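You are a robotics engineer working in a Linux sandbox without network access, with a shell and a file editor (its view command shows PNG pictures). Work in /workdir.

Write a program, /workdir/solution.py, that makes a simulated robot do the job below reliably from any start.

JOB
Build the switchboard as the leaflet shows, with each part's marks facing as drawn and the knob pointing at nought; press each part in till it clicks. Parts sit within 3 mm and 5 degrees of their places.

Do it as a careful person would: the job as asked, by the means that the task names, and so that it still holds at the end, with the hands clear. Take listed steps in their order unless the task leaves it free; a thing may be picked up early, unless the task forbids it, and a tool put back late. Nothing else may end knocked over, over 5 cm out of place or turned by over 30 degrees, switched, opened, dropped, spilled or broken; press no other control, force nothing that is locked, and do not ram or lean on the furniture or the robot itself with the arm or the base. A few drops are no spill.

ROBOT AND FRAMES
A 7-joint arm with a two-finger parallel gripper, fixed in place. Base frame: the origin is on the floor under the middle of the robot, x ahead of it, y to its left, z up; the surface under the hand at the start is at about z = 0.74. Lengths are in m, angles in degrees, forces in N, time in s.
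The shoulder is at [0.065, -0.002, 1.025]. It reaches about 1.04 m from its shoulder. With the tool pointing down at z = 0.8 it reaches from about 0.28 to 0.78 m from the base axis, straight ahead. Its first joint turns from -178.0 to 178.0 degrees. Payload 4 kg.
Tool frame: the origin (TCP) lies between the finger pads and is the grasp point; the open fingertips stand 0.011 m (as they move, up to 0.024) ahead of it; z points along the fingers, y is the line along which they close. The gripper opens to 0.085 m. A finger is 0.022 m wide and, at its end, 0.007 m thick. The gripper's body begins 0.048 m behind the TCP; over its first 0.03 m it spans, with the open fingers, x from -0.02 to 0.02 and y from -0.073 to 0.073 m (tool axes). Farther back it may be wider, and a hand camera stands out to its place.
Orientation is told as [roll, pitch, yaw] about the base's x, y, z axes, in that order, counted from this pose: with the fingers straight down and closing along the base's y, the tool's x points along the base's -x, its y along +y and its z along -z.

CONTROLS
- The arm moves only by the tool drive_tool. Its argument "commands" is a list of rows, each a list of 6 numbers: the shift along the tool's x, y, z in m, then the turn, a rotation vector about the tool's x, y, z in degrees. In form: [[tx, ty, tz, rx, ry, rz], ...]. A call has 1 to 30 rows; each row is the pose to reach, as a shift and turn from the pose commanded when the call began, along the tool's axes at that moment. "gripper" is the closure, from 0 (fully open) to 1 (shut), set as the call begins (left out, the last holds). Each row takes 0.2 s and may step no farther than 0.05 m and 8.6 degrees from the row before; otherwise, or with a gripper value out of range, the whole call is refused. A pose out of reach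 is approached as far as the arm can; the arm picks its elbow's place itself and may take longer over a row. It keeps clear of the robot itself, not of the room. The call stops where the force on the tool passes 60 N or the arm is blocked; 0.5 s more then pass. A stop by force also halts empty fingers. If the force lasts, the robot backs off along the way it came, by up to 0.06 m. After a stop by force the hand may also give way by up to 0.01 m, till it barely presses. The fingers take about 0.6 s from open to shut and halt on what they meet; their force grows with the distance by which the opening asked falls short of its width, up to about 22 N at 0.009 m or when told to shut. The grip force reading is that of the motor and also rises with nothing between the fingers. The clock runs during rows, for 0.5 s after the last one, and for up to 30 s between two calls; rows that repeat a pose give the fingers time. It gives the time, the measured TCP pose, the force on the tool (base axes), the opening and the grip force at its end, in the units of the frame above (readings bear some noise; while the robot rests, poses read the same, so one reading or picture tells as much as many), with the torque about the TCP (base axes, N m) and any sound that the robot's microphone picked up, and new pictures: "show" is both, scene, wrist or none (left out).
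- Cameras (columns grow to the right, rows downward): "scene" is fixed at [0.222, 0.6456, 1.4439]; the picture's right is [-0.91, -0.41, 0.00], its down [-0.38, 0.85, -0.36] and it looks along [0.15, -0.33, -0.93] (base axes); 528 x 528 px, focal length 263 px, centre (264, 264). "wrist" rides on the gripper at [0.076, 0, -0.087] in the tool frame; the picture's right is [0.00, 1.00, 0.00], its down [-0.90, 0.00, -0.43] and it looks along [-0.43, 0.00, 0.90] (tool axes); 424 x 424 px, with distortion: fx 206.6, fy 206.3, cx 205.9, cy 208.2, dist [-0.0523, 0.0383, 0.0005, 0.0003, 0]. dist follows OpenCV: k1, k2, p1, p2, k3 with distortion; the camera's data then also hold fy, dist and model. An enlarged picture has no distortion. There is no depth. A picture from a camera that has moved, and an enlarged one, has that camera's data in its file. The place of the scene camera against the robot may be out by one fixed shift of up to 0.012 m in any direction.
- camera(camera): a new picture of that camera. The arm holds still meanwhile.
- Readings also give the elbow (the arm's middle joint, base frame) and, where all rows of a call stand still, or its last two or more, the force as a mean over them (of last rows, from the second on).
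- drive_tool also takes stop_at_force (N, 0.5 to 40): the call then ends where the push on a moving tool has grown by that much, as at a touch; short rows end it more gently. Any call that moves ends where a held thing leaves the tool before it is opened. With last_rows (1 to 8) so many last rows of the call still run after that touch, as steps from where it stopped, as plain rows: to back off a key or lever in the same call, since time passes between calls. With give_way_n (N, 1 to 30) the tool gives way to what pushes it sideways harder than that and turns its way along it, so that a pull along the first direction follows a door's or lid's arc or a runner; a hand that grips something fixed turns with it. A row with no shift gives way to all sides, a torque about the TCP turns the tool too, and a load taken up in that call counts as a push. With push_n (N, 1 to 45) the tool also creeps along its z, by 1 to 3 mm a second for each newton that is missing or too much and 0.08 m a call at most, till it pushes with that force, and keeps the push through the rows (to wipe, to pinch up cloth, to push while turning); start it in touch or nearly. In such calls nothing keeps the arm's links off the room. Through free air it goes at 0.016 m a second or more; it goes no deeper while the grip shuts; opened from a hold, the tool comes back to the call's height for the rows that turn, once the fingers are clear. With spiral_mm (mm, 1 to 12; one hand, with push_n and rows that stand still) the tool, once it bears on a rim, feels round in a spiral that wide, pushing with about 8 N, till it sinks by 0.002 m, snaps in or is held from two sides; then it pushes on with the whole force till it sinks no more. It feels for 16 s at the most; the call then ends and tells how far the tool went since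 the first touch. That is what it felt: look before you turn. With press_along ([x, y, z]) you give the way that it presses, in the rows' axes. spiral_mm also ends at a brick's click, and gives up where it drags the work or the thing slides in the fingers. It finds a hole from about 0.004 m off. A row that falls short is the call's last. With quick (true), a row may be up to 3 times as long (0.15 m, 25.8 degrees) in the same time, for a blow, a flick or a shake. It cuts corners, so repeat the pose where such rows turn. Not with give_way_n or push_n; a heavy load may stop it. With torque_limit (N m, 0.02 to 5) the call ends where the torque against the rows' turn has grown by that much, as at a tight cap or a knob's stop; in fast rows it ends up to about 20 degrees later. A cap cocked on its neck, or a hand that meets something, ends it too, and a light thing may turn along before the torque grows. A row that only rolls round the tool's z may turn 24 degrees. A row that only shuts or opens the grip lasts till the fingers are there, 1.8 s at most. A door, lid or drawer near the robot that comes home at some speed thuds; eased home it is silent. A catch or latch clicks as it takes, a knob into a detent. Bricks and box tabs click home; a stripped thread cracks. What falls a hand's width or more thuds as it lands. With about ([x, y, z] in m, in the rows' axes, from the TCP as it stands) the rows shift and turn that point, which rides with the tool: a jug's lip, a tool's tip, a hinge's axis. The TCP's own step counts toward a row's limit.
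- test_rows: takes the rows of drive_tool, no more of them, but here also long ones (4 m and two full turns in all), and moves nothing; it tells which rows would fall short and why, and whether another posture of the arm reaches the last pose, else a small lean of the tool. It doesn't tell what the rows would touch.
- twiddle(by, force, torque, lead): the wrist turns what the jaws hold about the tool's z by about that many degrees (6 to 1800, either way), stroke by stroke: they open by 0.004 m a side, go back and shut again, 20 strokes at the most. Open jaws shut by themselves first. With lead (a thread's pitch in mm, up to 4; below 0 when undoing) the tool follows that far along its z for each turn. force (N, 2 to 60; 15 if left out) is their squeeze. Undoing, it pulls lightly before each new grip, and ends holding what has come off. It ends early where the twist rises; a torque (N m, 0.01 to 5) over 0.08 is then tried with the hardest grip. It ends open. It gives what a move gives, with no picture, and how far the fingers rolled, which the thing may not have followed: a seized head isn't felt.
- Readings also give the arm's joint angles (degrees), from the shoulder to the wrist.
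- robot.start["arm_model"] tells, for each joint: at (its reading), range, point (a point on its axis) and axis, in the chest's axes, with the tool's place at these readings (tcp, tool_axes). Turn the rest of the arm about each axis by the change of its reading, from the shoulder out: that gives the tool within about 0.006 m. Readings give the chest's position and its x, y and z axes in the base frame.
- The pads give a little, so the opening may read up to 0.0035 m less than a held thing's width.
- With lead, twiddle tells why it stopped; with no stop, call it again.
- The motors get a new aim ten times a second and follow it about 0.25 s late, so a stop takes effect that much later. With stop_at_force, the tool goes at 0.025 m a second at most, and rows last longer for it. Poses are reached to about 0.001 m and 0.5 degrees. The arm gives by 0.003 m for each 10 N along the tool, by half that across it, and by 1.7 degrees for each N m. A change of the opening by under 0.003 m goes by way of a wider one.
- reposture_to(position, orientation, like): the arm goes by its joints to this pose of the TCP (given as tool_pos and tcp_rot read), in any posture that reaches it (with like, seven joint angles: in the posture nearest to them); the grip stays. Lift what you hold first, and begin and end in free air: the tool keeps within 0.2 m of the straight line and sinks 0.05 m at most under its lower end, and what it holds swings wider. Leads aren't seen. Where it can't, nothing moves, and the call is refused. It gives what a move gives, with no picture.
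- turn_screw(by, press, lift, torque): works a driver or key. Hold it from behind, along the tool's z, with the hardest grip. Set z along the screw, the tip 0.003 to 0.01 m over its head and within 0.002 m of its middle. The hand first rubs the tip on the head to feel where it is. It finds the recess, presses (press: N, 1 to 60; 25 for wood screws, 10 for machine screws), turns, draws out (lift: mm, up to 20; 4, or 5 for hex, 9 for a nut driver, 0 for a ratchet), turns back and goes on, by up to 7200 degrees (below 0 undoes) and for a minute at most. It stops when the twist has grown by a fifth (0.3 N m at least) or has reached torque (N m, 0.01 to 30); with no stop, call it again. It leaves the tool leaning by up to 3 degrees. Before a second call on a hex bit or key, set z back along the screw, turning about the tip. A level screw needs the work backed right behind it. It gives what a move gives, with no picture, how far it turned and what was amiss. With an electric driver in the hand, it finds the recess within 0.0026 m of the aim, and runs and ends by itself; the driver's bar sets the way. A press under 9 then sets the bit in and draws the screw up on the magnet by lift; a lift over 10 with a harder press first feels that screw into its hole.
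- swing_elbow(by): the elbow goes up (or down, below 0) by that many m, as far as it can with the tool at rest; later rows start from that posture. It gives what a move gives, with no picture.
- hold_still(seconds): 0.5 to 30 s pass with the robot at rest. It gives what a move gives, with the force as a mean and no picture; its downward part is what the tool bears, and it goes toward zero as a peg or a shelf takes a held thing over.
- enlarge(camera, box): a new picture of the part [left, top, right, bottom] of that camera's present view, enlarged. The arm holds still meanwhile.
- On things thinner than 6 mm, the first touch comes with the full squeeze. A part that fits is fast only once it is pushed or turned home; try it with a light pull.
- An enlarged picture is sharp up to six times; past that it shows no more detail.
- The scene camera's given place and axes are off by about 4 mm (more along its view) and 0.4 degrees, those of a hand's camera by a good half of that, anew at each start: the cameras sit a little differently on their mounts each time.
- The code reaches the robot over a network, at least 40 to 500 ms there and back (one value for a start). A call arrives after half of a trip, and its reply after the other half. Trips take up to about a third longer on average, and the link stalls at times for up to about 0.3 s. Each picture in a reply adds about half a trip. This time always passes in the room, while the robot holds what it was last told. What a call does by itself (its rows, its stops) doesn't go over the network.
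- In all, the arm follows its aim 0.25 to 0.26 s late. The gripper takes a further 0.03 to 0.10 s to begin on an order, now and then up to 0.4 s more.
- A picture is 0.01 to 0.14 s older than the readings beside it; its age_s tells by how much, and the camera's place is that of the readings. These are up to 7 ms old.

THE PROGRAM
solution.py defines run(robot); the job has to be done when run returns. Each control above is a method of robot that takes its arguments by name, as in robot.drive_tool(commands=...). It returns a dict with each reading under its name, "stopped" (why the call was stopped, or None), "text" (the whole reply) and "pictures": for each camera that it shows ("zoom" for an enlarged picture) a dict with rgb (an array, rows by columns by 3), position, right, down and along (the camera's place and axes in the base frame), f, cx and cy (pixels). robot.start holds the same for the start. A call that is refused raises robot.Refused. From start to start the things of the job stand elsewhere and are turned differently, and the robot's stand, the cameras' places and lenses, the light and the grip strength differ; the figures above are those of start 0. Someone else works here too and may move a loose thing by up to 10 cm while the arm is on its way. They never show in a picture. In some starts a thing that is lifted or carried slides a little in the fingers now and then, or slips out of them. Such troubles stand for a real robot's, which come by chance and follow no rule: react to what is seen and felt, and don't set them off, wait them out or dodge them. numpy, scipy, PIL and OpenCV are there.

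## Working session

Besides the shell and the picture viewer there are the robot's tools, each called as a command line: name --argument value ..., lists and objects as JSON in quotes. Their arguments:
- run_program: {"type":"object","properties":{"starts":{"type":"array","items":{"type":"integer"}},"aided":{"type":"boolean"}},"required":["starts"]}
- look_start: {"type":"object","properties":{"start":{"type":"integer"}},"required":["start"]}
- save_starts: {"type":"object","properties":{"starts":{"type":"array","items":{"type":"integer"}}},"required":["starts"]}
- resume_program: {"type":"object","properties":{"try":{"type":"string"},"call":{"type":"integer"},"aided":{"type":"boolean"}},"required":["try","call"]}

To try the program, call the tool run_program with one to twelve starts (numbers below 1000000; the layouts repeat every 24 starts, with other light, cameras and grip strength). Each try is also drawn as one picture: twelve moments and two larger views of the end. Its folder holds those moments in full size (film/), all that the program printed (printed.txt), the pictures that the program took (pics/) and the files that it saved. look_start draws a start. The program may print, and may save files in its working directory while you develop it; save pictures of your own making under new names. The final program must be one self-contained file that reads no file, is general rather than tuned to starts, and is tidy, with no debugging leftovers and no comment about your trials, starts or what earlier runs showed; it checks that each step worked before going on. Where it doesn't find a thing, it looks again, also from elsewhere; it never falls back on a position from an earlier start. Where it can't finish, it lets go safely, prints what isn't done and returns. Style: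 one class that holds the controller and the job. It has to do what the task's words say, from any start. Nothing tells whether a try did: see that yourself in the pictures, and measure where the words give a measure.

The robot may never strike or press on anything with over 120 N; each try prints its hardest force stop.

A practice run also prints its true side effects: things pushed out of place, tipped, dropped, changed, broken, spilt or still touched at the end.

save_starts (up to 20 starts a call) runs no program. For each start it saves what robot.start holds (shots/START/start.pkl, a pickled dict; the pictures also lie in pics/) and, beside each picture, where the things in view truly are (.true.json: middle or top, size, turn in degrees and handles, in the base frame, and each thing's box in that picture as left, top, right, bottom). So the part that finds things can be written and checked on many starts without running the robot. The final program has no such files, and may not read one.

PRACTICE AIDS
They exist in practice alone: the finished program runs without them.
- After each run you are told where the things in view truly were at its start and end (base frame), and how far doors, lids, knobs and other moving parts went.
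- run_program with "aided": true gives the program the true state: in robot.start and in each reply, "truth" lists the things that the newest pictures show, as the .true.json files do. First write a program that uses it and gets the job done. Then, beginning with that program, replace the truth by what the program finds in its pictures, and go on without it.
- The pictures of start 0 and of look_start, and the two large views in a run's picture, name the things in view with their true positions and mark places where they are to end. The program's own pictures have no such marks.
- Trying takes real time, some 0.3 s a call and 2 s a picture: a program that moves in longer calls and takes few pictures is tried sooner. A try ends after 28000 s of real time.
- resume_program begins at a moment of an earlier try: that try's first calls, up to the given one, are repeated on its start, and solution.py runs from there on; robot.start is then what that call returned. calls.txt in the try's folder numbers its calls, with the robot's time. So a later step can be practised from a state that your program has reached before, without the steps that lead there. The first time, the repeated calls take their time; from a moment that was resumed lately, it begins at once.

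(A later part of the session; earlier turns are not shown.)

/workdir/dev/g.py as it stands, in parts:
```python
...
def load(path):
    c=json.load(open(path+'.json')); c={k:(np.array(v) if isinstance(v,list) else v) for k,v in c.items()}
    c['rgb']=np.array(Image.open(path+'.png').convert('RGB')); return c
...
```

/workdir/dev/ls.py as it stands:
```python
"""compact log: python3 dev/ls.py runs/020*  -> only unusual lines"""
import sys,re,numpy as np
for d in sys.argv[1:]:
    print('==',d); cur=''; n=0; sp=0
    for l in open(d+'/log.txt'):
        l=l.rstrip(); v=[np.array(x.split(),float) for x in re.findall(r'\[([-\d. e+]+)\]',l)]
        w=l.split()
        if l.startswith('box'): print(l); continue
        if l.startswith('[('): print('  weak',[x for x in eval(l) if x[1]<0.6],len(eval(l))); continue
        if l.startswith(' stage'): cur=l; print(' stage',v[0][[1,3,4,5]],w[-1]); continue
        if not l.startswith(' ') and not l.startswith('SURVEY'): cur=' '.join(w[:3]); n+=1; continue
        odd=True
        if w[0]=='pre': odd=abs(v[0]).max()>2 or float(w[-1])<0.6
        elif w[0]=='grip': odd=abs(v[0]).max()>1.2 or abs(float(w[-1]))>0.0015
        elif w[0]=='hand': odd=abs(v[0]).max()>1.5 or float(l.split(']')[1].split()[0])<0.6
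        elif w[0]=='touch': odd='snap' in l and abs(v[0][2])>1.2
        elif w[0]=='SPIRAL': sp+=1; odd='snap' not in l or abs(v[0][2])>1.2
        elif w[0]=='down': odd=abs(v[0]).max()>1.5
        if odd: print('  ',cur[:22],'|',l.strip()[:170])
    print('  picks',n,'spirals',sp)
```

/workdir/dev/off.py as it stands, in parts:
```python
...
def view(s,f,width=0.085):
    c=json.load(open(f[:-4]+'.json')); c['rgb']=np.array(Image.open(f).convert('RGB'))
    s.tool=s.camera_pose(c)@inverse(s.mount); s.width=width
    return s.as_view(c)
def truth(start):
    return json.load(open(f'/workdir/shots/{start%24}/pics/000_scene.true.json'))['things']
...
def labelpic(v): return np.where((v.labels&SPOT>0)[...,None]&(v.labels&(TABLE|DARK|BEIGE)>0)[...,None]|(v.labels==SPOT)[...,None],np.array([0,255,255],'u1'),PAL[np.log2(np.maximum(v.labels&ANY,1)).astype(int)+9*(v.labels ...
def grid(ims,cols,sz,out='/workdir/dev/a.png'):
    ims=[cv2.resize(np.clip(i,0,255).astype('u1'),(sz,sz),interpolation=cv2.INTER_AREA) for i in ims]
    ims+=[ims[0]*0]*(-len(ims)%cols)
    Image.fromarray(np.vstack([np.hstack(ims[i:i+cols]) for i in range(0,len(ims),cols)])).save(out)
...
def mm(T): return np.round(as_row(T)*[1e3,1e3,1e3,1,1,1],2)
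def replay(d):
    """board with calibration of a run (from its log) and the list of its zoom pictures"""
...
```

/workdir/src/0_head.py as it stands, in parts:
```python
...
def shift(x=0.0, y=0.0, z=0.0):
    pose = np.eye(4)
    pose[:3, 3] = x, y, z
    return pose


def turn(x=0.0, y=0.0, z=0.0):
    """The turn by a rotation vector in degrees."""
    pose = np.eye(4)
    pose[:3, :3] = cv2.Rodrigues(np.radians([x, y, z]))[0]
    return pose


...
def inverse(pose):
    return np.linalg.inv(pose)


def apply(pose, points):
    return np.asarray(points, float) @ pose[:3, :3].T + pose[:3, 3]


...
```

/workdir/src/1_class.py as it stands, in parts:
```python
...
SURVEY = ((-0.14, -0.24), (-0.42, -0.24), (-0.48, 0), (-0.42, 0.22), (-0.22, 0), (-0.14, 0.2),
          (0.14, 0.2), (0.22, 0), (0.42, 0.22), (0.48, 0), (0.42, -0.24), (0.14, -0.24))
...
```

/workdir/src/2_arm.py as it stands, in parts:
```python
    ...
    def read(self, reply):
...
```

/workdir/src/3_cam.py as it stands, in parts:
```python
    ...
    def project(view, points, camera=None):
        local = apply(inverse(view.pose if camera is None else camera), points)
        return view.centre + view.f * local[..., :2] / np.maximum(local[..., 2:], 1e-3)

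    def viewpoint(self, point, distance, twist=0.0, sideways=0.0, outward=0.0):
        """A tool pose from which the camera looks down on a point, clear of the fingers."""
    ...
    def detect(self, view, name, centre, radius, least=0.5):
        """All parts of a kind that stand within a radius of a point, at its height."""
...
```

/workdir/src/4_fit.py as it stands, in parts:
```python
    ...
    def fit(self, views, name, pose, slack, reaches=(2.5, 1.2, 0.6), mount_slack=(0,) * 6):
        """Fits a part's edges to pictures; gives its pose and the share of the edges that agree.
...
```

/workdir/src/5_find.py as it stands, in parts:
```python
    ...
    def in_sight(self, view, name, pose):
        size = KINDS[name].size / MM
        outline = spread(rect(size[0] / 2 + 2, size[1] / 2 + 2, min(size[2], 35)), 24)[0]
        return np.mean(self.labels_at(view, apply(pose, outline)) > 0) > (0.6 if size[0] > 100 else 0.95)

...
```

run_program --starts '[51,25,26,28,30,32,33,35,36,37]'

```text
start 51: the program crashed; ended at 4 s after 2 calls; force stops 0; side effects: none; picture: runs/021_start51/film.png
truly, at the start (base frame, m): green earth terminal middle [0.767, -0.197, 0.748], turned -134.0 degrees; blue neutral terminal middle [0.72, -0.314, 0.748], turned 76.0 degrees; grid frame middle [0.786, 0.179, 0.745], turned 97.0 degrees; socket module middle [0.854, -0.07, 0.757], turned 160.0 degrees; rocker switch middle [0.511, 0.018, 0.759], turned -106.0 degrees; rocker switch middle [0.596, 0.112, 0.759], turned -104.0 degrees; fan regulator middle [0.492, -0.044, 0.762], turned 21.0 degrees; rocker switch middle [0.625, 0.052, 0.759], turned -75.0 degrees; rocker switch middle [0.361, 0.052, 0.759], turned 43.0 degrees; fuse module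 middle [0.396, 0.158, 0.757], turned -152.0 degrees; red indicator middle [0.543, -0.418, 0.759], turned -13.0 degrees; bell push middle [0.38, -0.279, 0.76], turned -109.0 degrees; usb module middle [0.468, -0.442, 0.757], turned 92.0 degrees; usb module middle [0.474, -0.208, 0.757], turned -142.0 degrees; rocker switch middle [0.4, -0.054, 0.759], turned -24.0 degrees; socket module middle [0.479, -0.284, 0.757], turned -50.0 degrees
truly, at the end (base frame, m): green earth terminal middle [0.767, -0.197, 0.748], turned -134.0 degrees; blue neutral terminal middle [0.72, -0.314, 0.748], turned 76.0 degrees; grid frame middle [0.786, 0.179, 0.745], turned 97.0 degrees; socket module middle [0.854, -0.07, 0.757], turned 160.0 degrees; rocker switch middle [0.511, 0.018, 0.759], turned -106.0 degrees; rocker switch middle [0.596, 0.112, 0.759], turned -104.0 degrees; fan regulator middle [0.492, -0.044, 0.762], turned 21.0 degrees; rocker switch middle [0.625, 0.052, 0.759], turned -75.0 degrees; rocker switch middle [0.361, 0.052, 0.759], turned 43.0 degrees; fuse module middle [0.396, 0.158, 0.757], turned -152.0 degrees; red indicator middle [0.543, -0.418, 0.759], turned -13.0 degrees; bell push middle [0.38, -0.279, 0.76], turned -109.0 degrees; usb module middle [0.468, -0.442, 0.757], turned 92.0 degrees; usb module middle [0.474, -0.208, 0.757], turned -142.0 degrees; rocker switch middle [0.4, -0.054, 0.759], turned -24.0 degrees; socket module middle [0.479, -0.284, 0.757], turned -50.0 degrees
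Traceback (most recent call last):
  File "solution.py", line 1041, in run
    Switchboard(robot).build()
    ~~~~~~~~~~~~~~~~~~~~~~~~^^
  File "solution.py", line 1031, in build
    self.find_box()
    ~~~~~~~~~~~~~^^
  File "solution.py", line 677, in find_box
    view = self.view_from_above(point, 0.5, 0.45)
  File "solution.py", line 671, in view_from_above
    self.travel(pose)
    ~~~~~~~~~~~^^^^^^
  File "solution.py", line 432, in travel
    self.drive(path)
    ~~~~~~~~~~^^^^^^
  File "solution.py", line 349, in drive
    reply = self.read(self.robot.drive_tool(commands=rows, **options))
                      ~~~~~~~~~~~~~~~~~~~~~^^^^^^^^^^^^^^^^^^^^^^^^^^
Refused: row 1 steps farther than a row can; nothing moved

start 25: the program crashed; ended at 280 s after 142 calls; force stops 0; side effects: none; picture: runs/021_start25/film.png
truly, at the start (base frame, m): green earth terminal middle [0.534, -0.344, 0.748], turned 173.0 degrees; blue neutral terminal middle [0.666, -0.242, 0.748], turned -117.0 degrees; grid frame middle [0.77, 0.205, 0.745], turned -96.0 degrees; socket module middle [0.434, 0.321, 0.757], turned 17.0 degrees; rocker switch middle [0.641, 0.261, 0.759], turned -43.0 degrees; rocker switch middle [0.571, 0.166, 0.759], turned -60.0 degrees; fan regulator middle [0.545, 0.33, 0.762], turned -94.0 degrees; rocker switch middle [0.643, 0.115, 0.759], turned 136.0 degrees; rocker switch middle [0.398, 0.156, 0.759], turned 107.0 degrees; fuse module middle [0.632, 0.364, 0.757], turned 14.0 degrees; red indicator middle [0.473, 0.053, 0.759], turned 161.0 degrees; bell push middle [0.615, -0.231, 0.76], turned -165.0 degrees; usb module middle [0.628, -0.313, 0.757], turned 176.0 degrees; usb module middle [0.464, -0.257, 0.757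], turned 35.0 degrees; rocker switch middle [0.503, 0.178, 0.759], turned 31.0 degrees; socket module middle [0.854, -0.069, 0.757], turned 4.0 degrees
truly, at the end (base frame, m): grid frame middle [0.645, -0.05, 0.784], turned -90.0 degrees; socket module middle [0.682, 0.018, 0.781], turned -90.0 degrees; rocker switch middle [0.641, 0.261, 0.759], turned -43.0 degrees; rocker switch middle [0.571, 0.166, 0.759], turned -60.0 degrees; fan regulator middle [0.683, -0.072, 0.786], turned -90.0 degrees; rocker switch middle [0.643, 0.115, 0.759], turned 136.0 degrees; rocker switch middle [0.398, 0.156, 0.759], turned 107.0 degrees; fuse module middle [0.632, 0.364, 0.757], turned 14.0 degrees; red indicator middle [0.473, 0.053, 0.759], turned 161.0 degrees; bell push middle [0.55, -0.216, 0.76], turned -173.0 degrees; usb module middle [0.628, -0.313, 0.757], turned 176.0 degrees; usb module middle [0.464, -0.257, 0.757], turned 35.0 degrees; rocker switch middle [0.503, 0.178, 0.759], turned 31.0 degrees; socket module middle [0.854, -0.069, 0.757], turned 4.0 degrees; regulator knob middle [0.36, -0.224, 0.748], turned 141.0 degrees; cover plate middle [0.792, -0.319, 0.749], turned -88.0 degrees
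Traceback (most recent call last):
  File "solution.py", line 1041, in run
    Switchboard(robot).build()
    ~~~~~~~~~~~~~~~~~~~~~~~~^^
  File "solution.py", line 1036, in build
    self.install(name, self.board @ shift(*MM * np.array(place)), height * MM)
    ~~~~~~~~~~~~^^^^^^^^^^^^^^^^^^^^^^^^^^^^^^^^^^^^^^^^^^^^^^^^^^^^^^^^^^^^^^
  File "solution.py", line 1017, in install
    self.bring_near(part, seat)
    ~~~~~~~~~~~~~~~^^^^^^^^^^^^
  File "solution.py", line 992, in bring_near
    if plan and (part.name == "frame" or self.is_bare(part, plan[1])):
                                         ~~~~~~~~~~~~^^^^^^^^^^^^^^^
  File "solution.py", line 872, in is_bare
    return np.count_nonzero(labels & ANY & ~TABLE) < 0.04 * np.count_nonzero(labels)
                            ~~~~~~~~~~~~~^~~~~~~~
OverflowError: Python integer -2 out of bounds for uint16

start 26: the program crashed; ended at 190 s after 97 calls; force stops 0; side effects: none; picture: runs/021_start26/film.png
truly, at the start (base frame, m): green earth terminal middle [0.874, -0.125, 0.748], turned 56.0 degrees; blue neutral terminal middle [0.505, -0.329, 0.748], turned 111.0 degrees; grid frame middle [0.792, 0.239, 0.745], turned -1.0 degrees; socket module middle [0.667, 0.406, 0.757], turned 54.0 degrees; rocker switch middle [0.582, 0.269, 0.759], turned -43.0 degrees; rocker switch middle [0.621, 0.196, 0.759], turned -93.0 degrees; fan regulator middle [0.491, 0.374, 0.762], turned 135.0 degrees; rocker switch middle [0.713, 0.127, 0.759], turned -89.0 degrees; rocker switch middle [0.347, 0.17, 0.759], turned 126.0 degrees; fuse module middle [0.465, 0.0, 0.757], turned 106.0 degrees; red indicator middle [0.46, -0.453, 0.759], turned 163.0 degrees; bell push middle [0.461, -0.047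, 0.76], turned -100.0 degrees; usb module middle [0.776, 0.017, 0.757], turned -169.0 degrees; usb module middle [0.443, -0.133, 0.757], turned 133.0 degrees; rocker switch middle [0.556, 0.11, 0.759], turned -132.0 degrees; socket module middle [0.587, -0.318, 0.757], turned 173.0 degrees
truly, at the end (base frame, m): green earth terminal middle [0.874, -0.125, 0.748], turned 56.0 degrees; blue neutral terminal middle [0.645, -0.1, 0.752], turned 90.0 degrees; grid frame middle [0.792, 0.239, 0.745], turned -1.0 degrees; socket module middle [0.667, 0.406, 0.757], turned 54.0 degrees; rocker switch middle [0.582, 0.269, 0.759], turned -43.0 degrees; rocker switch middle [0.621, 0.196, 0.759], turned -93.0 degrees; fan regulator middle [0.491, 0.374, 0.762], turned 135.0 degrees; rocker switch middle [0.713, 0.127, 0.759], turned -89.0 degrees; rocker switch middle [0.347, 0.17, 0.759], turned 126.0 degrees; fuse module middle [0.465, 0.0, 0.757], turned 106.0 degrees; red indicator middle [0.46, -0.453, 0.759], turned 163.0 degrees; bell push middle [0.461, -0.047, 0.76], turned -100.0 degrees; usb module middle [0.776, 0.017, 0.757], turned -169.0 degrees; usb module middle [0.443, -0.133, 0.757], turned 133.0 degrees; rocker switch middle [0.556, 0.11, 0.759], turned -132.0 degrees; socket module middle [0.587, -0.318, 0.757], turned 173.0 degrees
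Traceback (most recent call last):
  File "solution.py", line 1041, in run
    Switchboard(robot).build()
    ~~~~~~~~~~~~~~~~~~~~~~~~^^
  File "solution.py", line 1036, in build
    self.install(name, self.board @ shift(*MM * np.array(place)), height * MM)
    ~~~~~~~~~~~~^^^^^^^^^^^^^^^^^^^^^^^^^^^^^^^^^^^^^^^^^^^^^^^^^^^^^^^^^^^^^^
  File "solution.py", line 1017, in install
    self.bring_near(part, seat)
    ~~~~~~~~~~~~~~~^^^^^^^^^^^^
  File "solution.py", line 992, in bring_near
    if plan and (part.name == "frame" or self.is_bare(part, plan[1])):
                                         ~~~~~~~~~~~~^^^^^^^^^^^^^^^
  File "solution.py", line 872, in is_bare
    return np.count_nonzero(labels & ANY & ~TABLE) < 0.04 * np.count_nonzero(labels)
                            ~~~~~~~~~~~~~^~~~~~~~
OverflowError: Python integer -2 out of bounds for uint16

start 28: the program ran to its end; ended at 270 s after 116 calls; force stops 0; side effects: board green is still touched; picture: runs/021_start28/film.png
truly, at the start (base frame, m): green earth terminal middle [0.515, -0.117, 0.748], turned 39.0 degrees; blue neutral terminal middle [0.645, 0.221, 0.748], turned 25.0 degrees; grid frame middle [0.895, 0.126, 0.745], turned -173.0 degrees; socket module middle [0.563, 0.16, 0.757], turned 8.0 degrees; rocker switch middle [0.728, 0.051, 0.759], turned 87.0 degrees; rocker switch middle [0.523, -0.017, 0.759], turned -102.0 degrees; fan regulator middle [0.436, -0.099, 0.762], turned -179.0 degrees; rocker switch middle [0.638, 0.058, 0.759], turned -60.0 degrees; rocker switch middle [0.542, 0.063, 0.759], turned 162.0 degrees; fuse module middle [0.607, 0.318, 0.757], turned 34.0 degrees; red indicator middle [0.518, -0.425, 0.759], turned -176.0 degrees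; bell push middle [0.789, -0.075, 0.76], turned -56.0 degrees; usb module middle [0.464, -0.298, 0.757], turned -49.0 degrees; usb module middle [0.517, -0.199, 0.757], turned -166.0 degrees; rocker switch middle [0.378, 0.065, 0.759], turned -86.0 degrees; socket module middle [0.621, -0.394, 0.757], turned -98.0 degrees
truly, at the end (base frame, m): green earth terminal middle [0.644, -0.1, 0.762], turned 90.0 degrees; blue neutral terminal middle [0.645, -0.2, 0.752], turned -90.0 degrees; grid frame middle [0.895, 0.126, 0.745], turned -173.0 degrees; socket module middle [0.563, 0.16, 0.757], turned 8.0 degrees; rocker switch middle [0.728, 0.051, 0.759], turned 87.0 degrees; rocker switch middle [0.523, -0.017, 0.759], turned -102.0 degrees; fan regulator middle [0.436, -0.099, 0.762], turned -179.0 degrees; rocker switch middle [0.638, 0.058, 0.759], turned -60.0 degrees; rocker switch middle [0.542, 0.063, 0.759], turned 162.0 degrees; fuse module middle [0.607, 0.318, 0.757], turned 34.0 degrees; red indicator middle [0.518, -0.425, 0.759], turned -176.0 degrees; bell push middle [0.789, -0.075, 0.76], turned -56.0 degrees; usb module middle [0.464, -0.298, 0.757], turned -49.0 degrees; usb module middle [0.517, -0.199, 0.757], turned -166.0 degrees; rocker switch middle [0.378, 0.065, 0.759], turned -86.0 degrees; socket module middle [0.621, -0.394, 0.757], turned -98.0 degrees
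the green terminal does not click in

start 30: the program crashed; ended at 731 s after 401 calls; force stops 0; side effects: none; picture: runs/021_start30/film.png
truly, at the start (base frame, m): green earth terminal middle [0.775, -0.186, 0.748], turned 135.0 degrees; blue neutral terminal middle [0.526, -0.323, 0.748], turned -42.0 degrees; grid frame middle [0.845, 0.196, 0.745], turned -169.0 degrees; socket module middle [0.662, 0.341, 0.757], turned 39.0 degrees; rocker switch middle [0.56, 0.082, 0.759], turned -109.0 degrees; rocker switch middle [0.666, 0.186, 0.759], turned -97.0 degrees; fan regulator middle [0.488, -0.044, 0.762], turned 105.0 degrees; rocker switch middle [0.662, 0.081, 0.759], turned -103.0 degrees; rocker switch middle [0.368, 0.151, 0.759], turned 41.0 degrees; fuse module middle [0.48, -0.203, 0.757], turned 84.0 degrees; red indicator middle [0.545, -0.259, 0.759], turned -28.0 degrees; bell push middle [0.397, -0.164, 0.76], turned 74.0 degrees; usb module middle [0.47, -0.108, 0.757], turned 60.0 degrees; usb module middle [0.401, -0.451, 0.757], turned 53.0 degrees; rocker switch middle [0.365, 0.027, 0.759], turned -2.0 degrees; socket module middle [0.623, -0.407, 0.757], turned 85.0 degrees
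truly, at the end (base frame, m): grid frame middle [0.645, -0.1, 0.784], turned -90.0 degrees; socket module middle [0.682, -0.033, 0.781], turned -90.0 degrees; rocker switch middle [0.682, -0.157, 0.783], turned -90.0 degrees; rocker switch middle [0.607, -0.134, 0.783], turned -90.0 degrees; fan regulator middle [0.682, -0.123, 0.786], turned -90.0 degrees; rocker switch middle [0.682, -0.179, 0.783], turned -90.0 degrees; rocker switch middle [0.682, -0.089, 0.783], turned -90.0 degrees; fuse module middle [0.607, -0.022, 0.781], turned 90.0 degrees; red indicator middle [0.607, -0.044, 0.782], turned -90.0 degrees; bell push middle [0.607, -0.067, 0.783], turned 89.0 degrees; usb module middle [0.607, -0.112, 0.781], turned -90.0 degrees; usb module middle [0.607, -0.089, 0.781], turned -90.0 degrees; rocker switch middle [0.682, -0.067, 0.783], turned -90.0 degrees; socket module middle [0.607, -0.168, 0.781], turned -90.0 degrees; regulator knob middle [0.682, -0.123, 0.807], turned -91.0 degrees; fuse carrier middle [0.608, -0.022, 0.797], turned -90.0 degrees
Traceback (most recent call last):
  File "solution.py", line 1041, in run
    Switchboard(robot).build()
    ~~~~~~~~~~~~~~~~~~~~~~~~^^
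  File "solution.py", line 1036, in build
    self.install(name, self.board @ shift(*MM * np.array(place)), height * MM)
    ~~~~~~~~~~~~^^^^^^^^^^^^^^^^^^^^^^^^^^^^^^^^^^^^^^^^^^^^^^^^^^^^^^^^^^^^^^
  File "solution.py", line 1017, in install
    self.bring_near(part, seat)
    ~~~~~~~~~~~~~~~^^^^^^^^^^^^
  File "solution.py", line 992, in bring_near
    if plan and (part.name == "frame" or self.is_bare(part, plan[1])):
                                         ~~~~~~~~~~~~^^^^^^^^^^^^^^^
  File "solution.py", line 872, in is_bare
    return np.count_nonzero(labels & ANY & ~TABLE) < 0.04 * np.count_nonzero(labels)
                            ~~~~~~~~~~~~~^~~~~~~~
OverflowError: Python integer -2 out of bounds for uint16

start 32: the program ran to its end; ended at 319 s after 135 calls; force stops 0; side effects: none; picture: runs/021_start32/film.png
truly, at the start (base frame, m): green earth terminal middle [0.54, -0.112, 0.748], turned -65.0 degrees; blue neutral terminal middle [0.779, -0.103, 0.748], turned -68.0 degrees; grid frame middle [0.767, 0.248, 0.745], turned 88.0 degrees; socket module middle [0.446, 0.427, 0.757], turned -49.0 degrees; rocker switch middle [0.541, 0.273, 0.759], turned 104.0 degrees; rocker switch middle [0.627, 0.231, 0.759], turned -99.0 degrees; fan regulator middle [0.672, 0.448, 0.762], turned 100.0 degrees; rocker switch middle [0.604, 0.163, 0.759], turned 77.0 degrees; rocker switch middle [0.373, 0.245, 0.759], turned -35.0 degrees; fuse module middle [0.381, -0.005, 0.757], turned 0.0 degrees; red indicator middle [0.456, -0.317, 0.759], turned 69.0 degrees; bell push middle [0.738, 0.047, 0.76], turned 166.0 degrees; usb module middle [0.521, 0.069, 0.757], turned 164.0 degrees; usb module middle [0.843, 0.006, 0.757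], turned 101.0 degrees; rocker switch middle [0.367, 0.165, 0.759], turned 48.0 degrees; socket module middle [0.593, -0.301, 0.757], turned -33.0 degrees
truly, at the end (base frame, m): green earth terminal middle [0.645, 0.05, 0.752], turned -90.0 degrees; blue neutral terminal middle [0.645, -0.05, 0.752], turned -90.0 degrees; grid frame middle [0.767, 0.248, 0.745], turned 88.0 degrees; socket module middle [0.446, 0.427, 0.757], turned -49.0 degrees; rocker switch middle [0.541, 0.273, 0.759], turned 104.0 degrees; rocker switch middle [0.627, 0.231, 0.759], turned -99.0 degrees; fan regulator middle [0.672, 0.448, 0.762], turned 100.0 degrees; rocker switch middle [0.604, 0.163, 0.759], turned 77.0 degrees; rocker switch middle [0.373, 0.245, 0.759], turned -35.0 degrees; fuse module middle [0.381, -0.005, 0.757], turned 0.0 degrees; red indicator middle [0.456, -0.317, 0.759], turned 69.0 degrees; bell push middle [0.738, 0.047, 0.76], turned 166.0 degrees; usb module middle [0.521, 0.069, 0.757], turned 164.0 degrees; usb module middle [0.843, 0.006, 0.757], turned 101.0 degrees; rocker switch middle [0.367, 0.165, 0.759], turned 48.0 degrees; socket module middle [0.593, -0.301, 0.757], turned -33.0 degrees
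the frame was not found

start 33: the program crashed; ended at 486 s after 268 calls; force stops 0; side effects: none; picture: runs/021_start33/film.png
truly, at the start (base frame, m): green earth terminal middle [0.441, -0.452, 0.748], turned -38.0 degrees; blue neutral terminal middle [0.509, 0.071, 0.748], turned 47.0 degrees; grid frame middle [0.82, 0.296, 0.745], turned -88.0 degrees; socket module middle [0.368, 0.182, 0.757], turned -86.0 degrees; rocker switch middle [0.687, 0.098, 0.759], turned -82.0 degrees; rocker switch middle [0.617, 0.138, 0.759], turned 115.0 degrees; fan regulator middle [0.534, 0.354, 0.762], turned -87.0 degrees; rocker switch middle [0.606, 0.078, 0.759], turned 164.0 degrees; rocker switch middle [0.387, 0.08, 0.759], turned -116.0 degrees; fuse module middle [0.58, 0.21, 0.757], turned -60.0 degrees; red indicator middle [0.64, -0.387, 0.759], turned -93.0 degrees; bell push middle [0.768, -0.065, 0.76], turned 174.0 degrees; usb module middle [0.586, -0.532, 0.757], turned 52.0 degrees; usb module middle [0.776, -0.191, 0.757], turned 161.0 degrees; rocker switch middle [0.534, 0.151, 0.759], turned -84.0 degrees; socket module middle [0.477, -0.146, 0.757], turned -136.0 degrees
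truly, at the end (base frame, m): grid frame middle [0.645, -0.1, 0.784], turned -90.0 degrees; socket module middle [0.682, -0.033, 0.781], turned -90.0 degrees; rocker switch middle [0.607, -0.134, 0.783], turned -90.0 degrees; rocker switch middle [0.682, -0.179, 0.783], turned -90.0 degrees; fan regulator middle [0.682, -0.123, 0.786], turned -90.0 degrees; rocker switch middle [0.682, -0.157, 0.783], turned -90.0 degrees; rocker switch middle [0.682, -0.067, 0.783], turned -90.0 degrees; fuse module middle [0.58, 0.21, 0.757], turned -60.0 degrees; red indicator middle [0.64, -0.387, 0.759], turned -93.0 degrees; bell push middle [0.768, -0.065, 0.76], turned 174.0 degrees; usb module middle [0.586, -0.532, 0.757], turned 52.0 degrees; usb module middle [0.843, -0.175, 0.758], turned 154.0 degrees; rocker switch middle [0.682, -0.089, 0.783], turned -90.0 degrees; socket module middle [0.607, -0.168, 0.781], turned -90.0 degrees; regulator knob middle [0.434, -0.336, 0.748], turned 172.0 degrees; fuse carrier middle [0.427, -0.233, 0.752], turned -41.0 degrees
Traceback (most recent call last):
  File "solution.py", line 1041, in run
    Switchboard(robot).build()
    ~~~~~~~~~~~~~~~~~~~~~~~~^^
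  File "solution.py", line 1036, in build
    self.install(name, self.board @ shift(*MM * np.array(place)), height * MM)
    ~~~~~~~~~~~~^^^^^^^^^^^^^^^^^^^^^^^^^^^^^^^^^^^^^^^^^^^^^^^^^^^^^^^^^^^^^^
  File "solution.py", line 1017, in install
    self.bring_near(part, seat)
    ~~~~~~~~~~~~~~~^^^^^^^^^^^^
  File "solution.py", line 992, in bring_near
    if plan and (part.name == "frame" or self.is_bare(part, plan[1])):
                                         ~~~~~~~~~~~~^^^^^^^^^^^^^^^
  File "solution.py", line 872, in is_bare
    return np.count_nonzero(labels & ANY & ~TABLE) < 0.04 * np.count_nonzero(labels)
                            ~~~~~~~~~~~~~^~~~~~~~
OverflowError: Python integer -2 out of bounds for uint16

start 35: the program crashed; ended at 629 s after 376 calls; force stops 0; side effects: none; picture: runs/021_start35/film.png
truly, at the start (base frame, m): green earth terminal middle [0.499, -0.108, 0.748], turned 67.0 degrees; blue neutral terminal middle [0.556, -0.038, 0.748], turned -38.0 degrees; grid frame middle [0.834, 0.2, 0.745], turned -89.0 degrees; socket module middle [0.507, 0.275, 0.757], turned 147.0 degrees; rocker switch middle [0.714, 0.187, 0.759], turned -84.0 degrees; rocker switch middle [0.643, 0.134, 0.759], turned -90.0 degrees; fan regulator middle [0.685, 0.245, 0.762], turned 101.0 degrees; rocker switch middle [0.711, 0.069, 0.759], turned -109.0 degrees; rocker switch middle [0.588, 0.24, 0.759], turned 154.0 degrees; fuse module middle [0.472, -0.004, 0.757], turned -82.0 degrees; red indicator middle [0.533, -0.526, 0.759], turned 50.0 degrees; bell push middle [0.48, -0.32, 0.76], turned -104.0 degrees; usb module middle [0.831, -0.039, 0.757], turned -20.0 degrees; usb module middle [0.534, -0.426, 0.757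], turned 28.0 degrees; rocker switch middle [0.576, 0.04, 0.759], turned -17.0 degrees; socket module middle [0.532, -0.214, 0.757], turned -85.0 degrees
truly, at the end (base frame, m): grid frame middle [0.695, -0.1, 0.784], turned -90.0 degrees; socket module middle [0.657, -0.168, 0.781], turned -90.0 degrees; rocker switch middle [0.657, -0.134, 0.783], turned -90.0 degrees; rocker switch middle [0.732, -0.157, 0.783], turned -91.0 degrees; fan regulator middle [0.732, -0.123, 0.786], turned -90.0 degrees; rocker switch middle [0.732, -0.179, 0.783], turned -90.0 degrees; rocker switch middle [0.732, -0.089, 0.783], turned -90.0 degrees; fuse module middle [0.657, -0.022, 0.781], turned -90.0 degrees; red indicator middle [0.657, -0.044, 0.782], turned 89.0 degrees; bell push middle [0.657, -0.067, 0.783], turned -90.0 degrees; usb module middle [0.657, -0.089, 0.781], turned -90.0 degrees; usb module middle [0.657, -0.112, 0.781], turned -90.0 degrees; rocker switch middle [0.732, -0.067, 0.783], turned -90.0 degrees; socket module middle [0.732, -0.033, 0.781], turned -90.0 degrees; regulator knob middle [0.732, -0.123, 0.807], turned -89.0 degrees; fuse carrier middle [0.658, -0.021, 0.797], turned -90.0 degrees
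Traceback (most recent call last):
  File "solution.py", line 1041, in run
    Switchboard(robot).build()
    ~~~~~~~~~~~~~~~~~~~~~~~~^^
  File "solution.py", line 1036, in build
    self.install(name, self.board @ shift(*MM * np.array(place)), height * MM)
    ~~~~~~~~~~~~^^^^^^^^^^^^^^^^^^^^^^^^^^^^^^^^^^^^^^^^^^^^^^^^^^^^^^^^^^^^^^
  File "solution.py", line 1017, in install
    self.bring_near(part, seat)
    ~~~~~~~~~~~~~~~^^^^^^^^^^^^
  File "solution.py", line 992, in bring_near
    if plan and (part.name == "frame" or self.is_bare(part, plan[1])):
                                         ~~~~~~~~~~~~^^^^^^^^^^^^^^^
  File "solution.py", line 872, in is_bare
    return np.count_nonzero(labels & ANY & ~TABLE) < 0.04 * np.count_nonzero(labels)
                            ~~~~~~~~~~~~~^~~~~~~~
OverflowError: Python integer -2 out of bounds for uint16

start 36: the program crashed; ended at 4 s after 2 calls; force stops 0; side effects: none; picture: runs/021_start36/film.png
truly, at the start (base frame, m): green earth terminal middle [0.475, -0.229, 0.748], turned -79.0 degrees; blue neutral terminal middle [0.406, 0.072, 0.748], turned -73.0 degrees; grid frame middle [0.792, 0.136, 0.745], turned -75.0 degrees; socket module middle [0.375, -0.08, 0.757], turned 87.0 degrees; rocker switch middle [0.561, 0.06, 0.759], turned -106.0 degrees; rocker switch middle [0.608, -0.002, 0.759], turned -83.0 degrees; fan regulator middle [0.628, 0.177, 0.762], turned 4.0 degrees; rocker switch middle [0.672, -0.029, 0.759], turned 92.0 degrees; rocker switch middle [0.548, 0.141, 0.759], turned 151.0 degrees; fuse module middle [0.484, -0.079, 0.757], turned -63.0 degrees; red indicator middle [0.512, -0.145, 0.759], turned 151.0 degrees; bell push middle [0.462, -0.304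, 0.76], turned 129.0 degrees; usb module middle [0.638, -0.546, 0.757], turned 96.0 degrees; usb module middle [0.652, -0.474, 0.757], turned -168.0 degrees; rocker switch middle [0.627, 0.07, 0.759], turned -37.0 degrees; socket module middle [0.612, -0.396, 0.757], turned 64.0 degrees
truly, at the end (base frame, m): green earth terminal middle [0.475, -0.229, 0.748], turned -79.0 degrees; blue neutral terminal middle [0.406, 0.072, 0.748], turned -73.0 degrees; grid frame middle [0.792, 0.136, 0.745], turned -75.0 degrees; socket module middle [0.375, -0.08, 0.757], turned 87.0 degrees; rocker switch middle [0.561, 0.06, 0.759], turned -106.0 degrees; rocker switch middle [0.608, -0.002, 0.759], turned -83.0 degrees; fan regulator middle [0.628, 0.177, 0.762], turned 4.0 degrees; rocker switch middle [0.672, -0.029, 0.759], turned 92.0 degrees; rocker switch middle [0.548, 0.141, 0.759], turned 151.0 degrees; fuse module middle [0.484, -0.079, 0.757], turned -63.0 degrees; red indicator middle [0.512, -0.145, 0.759], turned 151.0 degrees; bell push middle [0.462, -0.304, 0.76], turned 129.0 degrees; usb module middle [0.638, -0.546, 0.757], turned 96.0 degrees; usb module middle [0.652, -0.474, 0.757], turned -168.0 degrees; rocker switch middle [0.627, 0.07, 0.759], turned -37.0 degrees; socket module middle [0.612, -0.396, 0.757], turned 64.0 degrees
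Traceback (most recent call last):
  File "solution.py", line 1041, in run
    Switchboard(robot).build()
    ~~~~~~~~~~~~~~~~~~~~~~~~^^
  File "solution.py", line 1031, in build
    self.find_box()
    ~~~~~~~~~~~~~^^
  File "solution.py", line 677, in find_box
    view = self.view_from_above(point, 0.5, 0.45)
  File "solution.py", line 671, in view_from_above
    self.travel(pose)
    ~~~~~~~~~~~^^^^^^
  File "solution.py", line 432, in travel
    self.drive(path)
    ~~~~~~~~~~^^^^^^
  File "solution.py", line 349, in drive
    reply = self.read(self.robot.drive_tool(commands=rows, **options))
                      ~~~~~~~~~~~~~~~~~~~~~^^^^^^^^^^^^^^^^^^^^^^^^^^
Refused: row 1 steps farther than a row can; nothing moved

start 37: the program crashed; ended at 570 s after 308 calls; force stops 0; side effects: none; picture: runs/021_start37/film.png
truly, at the start (base frame, m): green earth terminal middle [0.419, -0.061, 0.748], turned -132.0 degrees; blue neutral terminal middle [0.488, -0.053, 0.748], turned -40.0 degrees; grid frame middle [0.77, 0.342, 0.745], turned 90.0 degrees; socket module middle [0.496, 0.451, 0.757], turned -114.0 degrees; rocker switch middle [0.649, 0.36, 0.759], turned 123.0 degrees; rocker switch middle [0.67, 0.17, 0.759], turned -103.0 degrees; fan regulator middle [0.602, 0.457, 0.762], turned -132.0 degrees; rocker switch middle [0.572, 0.193, 0.759], turned 75.0 degrees; rocker switch middle [0.636, 0.241, 0.759], turned -164.0 degrees; fuse module middle [0.447, 0.187, 0.757], turned 79.0 degrees; red indicator middle [0.807, -0.092, 0.759], turned -129.0 degrees; bell push middle [0.45, 0.106, 0.76], turned 6.0 degrees; usb module middle [0.504, 0.054, 0.757], turned 144.0 degrees; usb module middle [0.497, -0.233, 0.757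], turned -60.0 degrees; rocker switch middle [0.567, 0.266, 0.759], turned -83.0 degrees; socket module middle [0.373, -0.271, 0.757], turned -39.0 degrees
truly, at the end (base frame, m): grid frame middle [0.645, 0.0, 0.784], turned -90.0 degrees; socket module middle [0.608, -0.068, 0.781], turned -90.0 degrees; rocker switch middle [0.608, -0.034, 0.783], turned -90.0 degrees; rocker switch middle [0.683, -0.079, 0.783], turned -90.0 degrees; fan regulator middle [0.683, -0.023, 0.786], turned -90.0 degrees; rocker switch middle [0.682, 0.034, 0.783], turned -90.0 degrees; rocker switch middle [0.683, -0.056, 0.783], turned -90.0 degrees; fuse module middle [0.447, 0.187, 0.757], turned 79.0 degrees; red indicator middle [0.807, -0.092, 0.759], turned -129.0 degrees; bell push middle [0.607, 0.033, 0.783], turned -90.0 degrees; usb module middle [0.608, -0.012, 0.781], turned -90.0 degrees; usb module middle [0.607, 0.011, 0.781], turned -90.0 degrees; rocker switch middle [0.682, 0.011, 0.783], turned -90.0 degrees; socket module middle [0.682, 0.067, 0.781], turned -90.0 degrees; regulator knob middle [0.499, -0.342, 0.748], turned 171.0 degrees; fuse carrier middle [0.746, -0.144, 0.752], turned -135.0 degrees
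Traceback (most recent call last):
  File "solution.py", line 1041, in run
    Switchboard(robot).build()
    ~~~~~~~~~~~~~~~~~~~~~~~~^^
  File "solution.py", line 1036, in build
    self.install(name, self.board @ shift(*MM * np.array(place)), height * MM)
    ~~~~~~~~~~~~^^^^^^^^^^^^^^^^^^^^^^^^^^^^^^^^^^^^^^^^^^^^^^^^^^^^^^^^^^^^^^
  File "solution.py", line 1017, in install
    self.bring_near(part, seat)
    ~~~~~~~~~~~~~~~^^^^^^^^^^^^
  File "solution.py", line 992, in bring_near
    if plan and (part.name == "frame" or self.is_bare(part, plan[1])):
                                         ~~~~~~~~~~~~^^^^^^^^^^^^^^^
  File "solution.py", line 872, in is_bare
    return np.count_nonzero(labels & ANY & ~TABLE) < 0.04 * np.count_nonzero(labels)
                            ~~~~~~~~~~~~~^~~~~~~~
OverflowError: Python integer -2 out of bounds for uint16
```

```bash
cd /workdir; python3 dev/ls.py runs/021_start{25,26,30,32,33,35,37}; cat runs/021_start28/log.txt | tail -n +3; python3 -c "
import pickle,numpy as np
for s in (3,12): 
    d=pickle.load(open(f'shots/{s}/start.pkl','rb')); print(d['tool_pos'],d['tcp_rot'],d['joint angles'])"
```

```text
== runs/021_start25
box [645.1 -50.3 740.0 0.0 0.0 -90.0] [1.5 -1.5 6.0 -0.0 0.0 -0.2]
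  weak [('rocker', 0.36), ('blue t', 0.39)] 20
  picks 5 spirals 0
== runs/021_start26
box [644.6 -50.2 739.8 -0.0 -0.0 -90.1] [-1.0 0.5 2.4 -0.1 -0.1 0.0]
  weak [('green ', 0.5), ('regula', 0.36)] 20
   blue terminal 140 | grip [0.1 0.0 0.3 0.0 -0.1 0.1] -0.014
   blue terminal 156 | hover failed
   blue terminal 160 | hover failed
  picks 4 spirals 0
== runs/021_start30
box [644.9 -100.7 739.3 -0.0 -0.0 -90.1] [-0.8 -0.1 1.4 -0.1 -0.2 0.3]
  weak [('rocker', 0.36), ('knob', 0.4), ('rocker', 0.35), ('fuse m', 0.33), ('rocker', 0.38), ('rocker', 0.34), ('rocker', 0.31)] 25
    | SURVEY blue terminal
   blue terminal 230 | hover failed
  picks 19 spirals 4
== runs/021_start32
box [645.5 -0.3 740.0 0.0 0.0 -90.0] [0.5 3.8 1.6 0.0 -0.1 0.2]
  weak [('knob', 0.33), ('regula', 0.37), ('regula', 0.35)] 22
 stage [  0.75 -13.42  -2.79 -11.67] 0.0285
    stage [ 11.     0.75  | hover failed
    stage [ 11.     0.75  | SURVEY frame
 stage [  0.75 -13.4   -2.78 -11.67] 0.0285
    stage [ 10.99   0.75  | hover failed
  picks 2 spirals 0
== runs/021_start33
box [645.2 -100.4 739.9 0.0 0.0 -90.0] [-0.8 0.4 -1.4 -0.1 0.0 0.0]
  weak [('green ', 0.55), ('knob', 0.4), ('rocker', 0.35), ('rocker', 0.4), ('rocker', 0.34), ('blue t', 0.47)] 23
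 stage [  0.75 -12.73  -2.64 -11.7 ] 0.0285
    stage [ 14.76   0.75  | hand [-0.3 -0.1 0.0 0.0 0.0 0.3] 0.405 [-0.2 -0.3 -2.2 -0.3 -2.2 0.2] 0.447
    stage [ 14.76   0.75  | down [-1.0 0.5 3.0 0.3 0.5 -0.1]
   frame 224 1 | hand [-0.0 -0.0 0.0 -0.0 0.0 -0.2] 0.537 [-0.0 -0.0 0.6 0.3 -0.0 -0.2] 0.805
   rocker 438 0.846 | SPIRAL [0.4 0.2 5.1 -0.0 -0.2 -0.1] ['snap']
   usb 465 1 | pre [0.0 -0.0 0.0 0.0 0.0 0.0] 0
   usb 475 1 | hover failed
  picks 13 spirals 2
== runs/021_start35
box [695.3 -100.3 740.5 -0.0 -0.0 -90.2] [0.7 -1.5 -5.6 0.1 -0.2 0.1]
  weak [('green ', 0.51), ('fuse c', 0.48), ('regula', 0.38), ('frame', 0.48), ('rocker', 0.32), ('blue t', 0.47)] 21
 stage [ 0.74 -6.85 -0.95 -7.94] 0.0285
    stage [ 7.47  0.74  0 | pre [0.2 0.5 0.0 0.0 0.0 0.1] 0.574
   rocker 318 0.936 | touch [0.3 -0.4 2.2 0.0 -0.2 0.2] ['snap']
   fuse carrier 560 | pre [-1.2 0.0 0.0 0.0 0.0 -10.8] 0.31
   fuse carrier 568 | pre [-1.0 -0.1 0.0 0.0 0.0 6.8] 1
  picks 19 spirals 3
== runs/021_start37
box [644.9 -0.3 740.0 -0.0 -0.0 -90.2] [1.8 1.0 -0.8 -0.2 -0.1 0.0]
  weak [('green ', 0.54), ('knob', 0.52), ('rocker', 0.37)] 20
 stage [  0.71 -20.09  -1.37  -3.76] 0.0285
   frame 221 1 | hand [-0.0 -0.7 0.0 0.0 -0.0 -0.1] 0.537 [-0.0 -0.3 0.8 0.0 0.0 -0.0] 0.779
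  picks 14 spirals 0
blue terminal 154 0.606 [20.74  0.62  0.77  3.88  0.    0.  ]
  pre [-0.3 -0.3 0.0 0.0 0.0 -0.0] 0.985
  grip [0.5 0.1 0.4 0.2 -0.1 0.2] 0.0001
  hand [0.8 -0.1 0.0 0.0 -0.0 0.0] 0.971 [0.8 -0.3 -0.1 -0.7 -0.1 0.1] 0.971
  touch [-0.4 0.3 0.2 0.2 -0.1 0.0] ['snap']
green terminal 190 0.488 [-15.3    0.46   0.77  54.57   0.     0.  ]
  hover failed
green terminal 199 0.905 [-14.43   0.47   0.77  53.96   0.     0.  ]
  pre [-0.0 0.0 0.0 0.0 0.0 0.0] 0
green terminal 207 0.913 [-14.45   0.47   0.77  54.03   0.     0.  ]
  hover failed
green terminal 213 0.917 [-8.09  0.46  0.77 40.54  0.    0.  ]
  pre [0.3 -0.2 0.0 0.0 0.0 -0.1] 0.985
  grip [-0.2 0.1 -0.4 0.1 0.2 -0.2] 0
  hand [0.3 0.3 0.0 0.0 0.0 0.0] 0.942 [0.3 0.3 -0.1 -0.0 -0.4 0.0] 0.951
  touch [-0.3 0.3 0.3 0.0 0.1 -0.2] []
  SPIRAL [0.1 0.2 1.6 -1.2 0.7 -0.3] []
  hand [0.4 -0.2 0.0 0.0 0.0 0.2] 0.946 [0.3 -0.2 -0.2 -0.1 -0.3 0.2] 0.937
  touch [0.0 -0.0 0.4 0.0 0.0 -0.2] []
  SPIRAL [0.5 -0.2 0.5 -0.5 0.0 -0.1] []
  hand [-0.5 -0.6 0.0 0.0 0.0 0.1] 0.955 [-0.2 -0.6 0.4 -0.1 -0.3 0.1] 0.955
  touch [-0.0 0.0 0.3 0.1 -0.1 -0.2] []
  SPIRAL [0.2 -0.1 0.6 -1.2 0.3 -0.3] []
[0.457, -0.2945, 1.0696] [-0.1, -0.1, 0.0] [-20.0, 26.4, 28.3, 70.2, -12.2, 86.2, -133.5]
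[0.3352, -0.3149, 1.0355] [0.0, 0.0, 0.0] [-48.1, 15.9, 1.2, 89.7, -0.3, 74.4, -130.7]
```

```bash
cd /workdir && head -1 runs/021_start28/log.txt; grep -A6 "rocker 438" runs/021_start33/log.txt; grep -A5 "rocker 318" runs/021_start35/log.txt; cat >> dev/off.py <<'E'
NM={'green earth terminal':'green terminal','blue neutral terminal':'blue terminal','grid frame':'frame','socket module':'socket','rocker switch':'rocker','fan regulator':'regulator','red indicator':'indicator','usb module':'usb','regulator knob':'knob','cover plate':'cover'}
def true_parts(st): return [SimpleNamespace(name=NM.get(t['name'],t['name']),pose=shift(*t['centre'][:2],0.74)@turn(z=t['yaw']),score=1.0) for t in truth(st)]
def survey_views(d):
    s,fs=replay(d); out=[]
    for x,y in SURVEY:
        P=apply(s.board,[x,y,0]); want=s.viewpoint(P,0.4)
        if want is None: continue
        for f in fs[:30]:
            c=json.load(open(f[:-4]+'.json'))
            if np.linalg.norm(np.array(c['position'])-(want@s.mount)[:3,3])<0.004: out.append((view(s,f),P)); break
    return s,out
def crop(s,v,pose,im,r=0.04,k=1,sz=200):
    c=(s.project(v,apply(pose,[0,0,0.012]))+.5)*k; h=r*v.f/np.linalg.norm(v.pose[:3,3]-pose[:3,3])*k; z=sz/2/h
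    return cv2.warpAffine(np.clip(im,0,255).astype('u1'),np.array([[z,0,sz/2-z*c[0]],[0,z,sz/2-z*c[1]]]),(sz,sz),flags=cv2.INTER_NEAREST)
E
cat > dev/t.py <<'E'
exec(open('dev/off.py').read())
ims=[]
for st in (25,26,30,33,35,37):
    s,V=survey_views(f'runs/021_start{st}')
    for p in true_parts(st):
        if 'terminal' in p.name:
            out=[]
            for v,P in V:
                if s.in_sight(v,p.name,p.pose):
                    h=s.detect(v,p.name,p.pose[:3,3],0.02,0.2)
                    if h:
                        q,sh=s.fit([v],p.name,h[0][1],(.003,.003,0,0,0,5),(4,2.5,1.2,.6)); out.append('%.2f*%.2f e%.0f,%.0f'%(h[0][0],sh,abs(mm(inverse(p.pose)@h[0][1])[:2]).max(),abs(mm(inverse(p.pose)@q)[:2]).max()))
                    else: out.append('none')
                    if len(out)==1: ims+=[crop(s,v,p.pose,v.rgb*1.4),crop(s,v,p.pose,labelpic(v))]
            print(st,p.name[:5],out)
grid(ims,8,200)
E
python3 dev/t.py
```

```text
box [644.8 -150.3 739.4 0.0 0.0 -89.9] [-2.1 -2.3 -1.7 -0.0 -0.2 -0.1]
rocker 438 0.846 [ 8.88  0.64  0.79 88.94  0.    0.  ]
  pre [-0.3 -0.3 0.0 0.0 0.0 0.0] 0.965
  grip [0.5 0.3 -0.2 0.1 -0.1 -0.2] 0.0003
  hand [-0.0 0.3 0.0 0.0 0.0 0.1] 0.738 [-0.0 1.1 -2.1 0.8 2.2 0.5] 0.769
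  touch [0.6 -0.1 6.3 -0.2 -0.0 0.2] []
  SPIRAL [0.4 0.2 5.1 -0.0 -0.2 -0.1] ['snap']
usb 465 1 [-14.93   0.74   0.79  -4.16  -0.58  -7.98]
rocker 318 0.936 [  4.43   0.52   0.79 -21.96   0.     0.  ]
  pre [-0.2 -0.1 0.0 0.0 0.0 -0.1] 0.919
  grip [-0.1 0.3 -0.0 -0.1 0.2 -0.1] 0.0006
  hand [1.5 -0.0 -0.0 0.0 -0.0 -0.1] 0.692 [-0.1 0.4 -2.6 0.0 0.0 0.0] 0.727
  touch [0.3 -0.4 2.2 0.0 -0.2 0.2] ['snap']
rocker 344 1 [ 24.42   0.58   0.79 -50.36   0.     0.  ]
25 green ['0.91*0.55 e1,1', '0.91*0.69 e1,1']
25 blue  ['0.92*0.52 e1,0', '0.92*0.43 e1,0']
26 green ['0.94*0.52 e1,1']
26 blue  ['0.89*0.49 e1,1', '0.91*0.69 e2,0']
30 green ['0.36*0.44 e5,1', '0.89*0.71 e3,1']
30 blue  ['0.87*0.44 e2,0', '0.89*0.64 e2,2']
33 green ['0.90*0.53 e2,1', '0.91*0.62 e1,0']
33 blue  ['0.94*0.59 e2,0', '0.91*0.50 e2,1']
35 green ['0.91*0.58 e1,1', '0.91*0.56 e2,1']
35 blue  ['0.95*0.48 e2,2', '0.89*0.30 e1,1']
37 green ['0.91*0.59 e0,1', '0.91*0.60 e1,1']
37 blue  ['0.87*0.31 e3,1', '0.91*0.67 e1,1']
```

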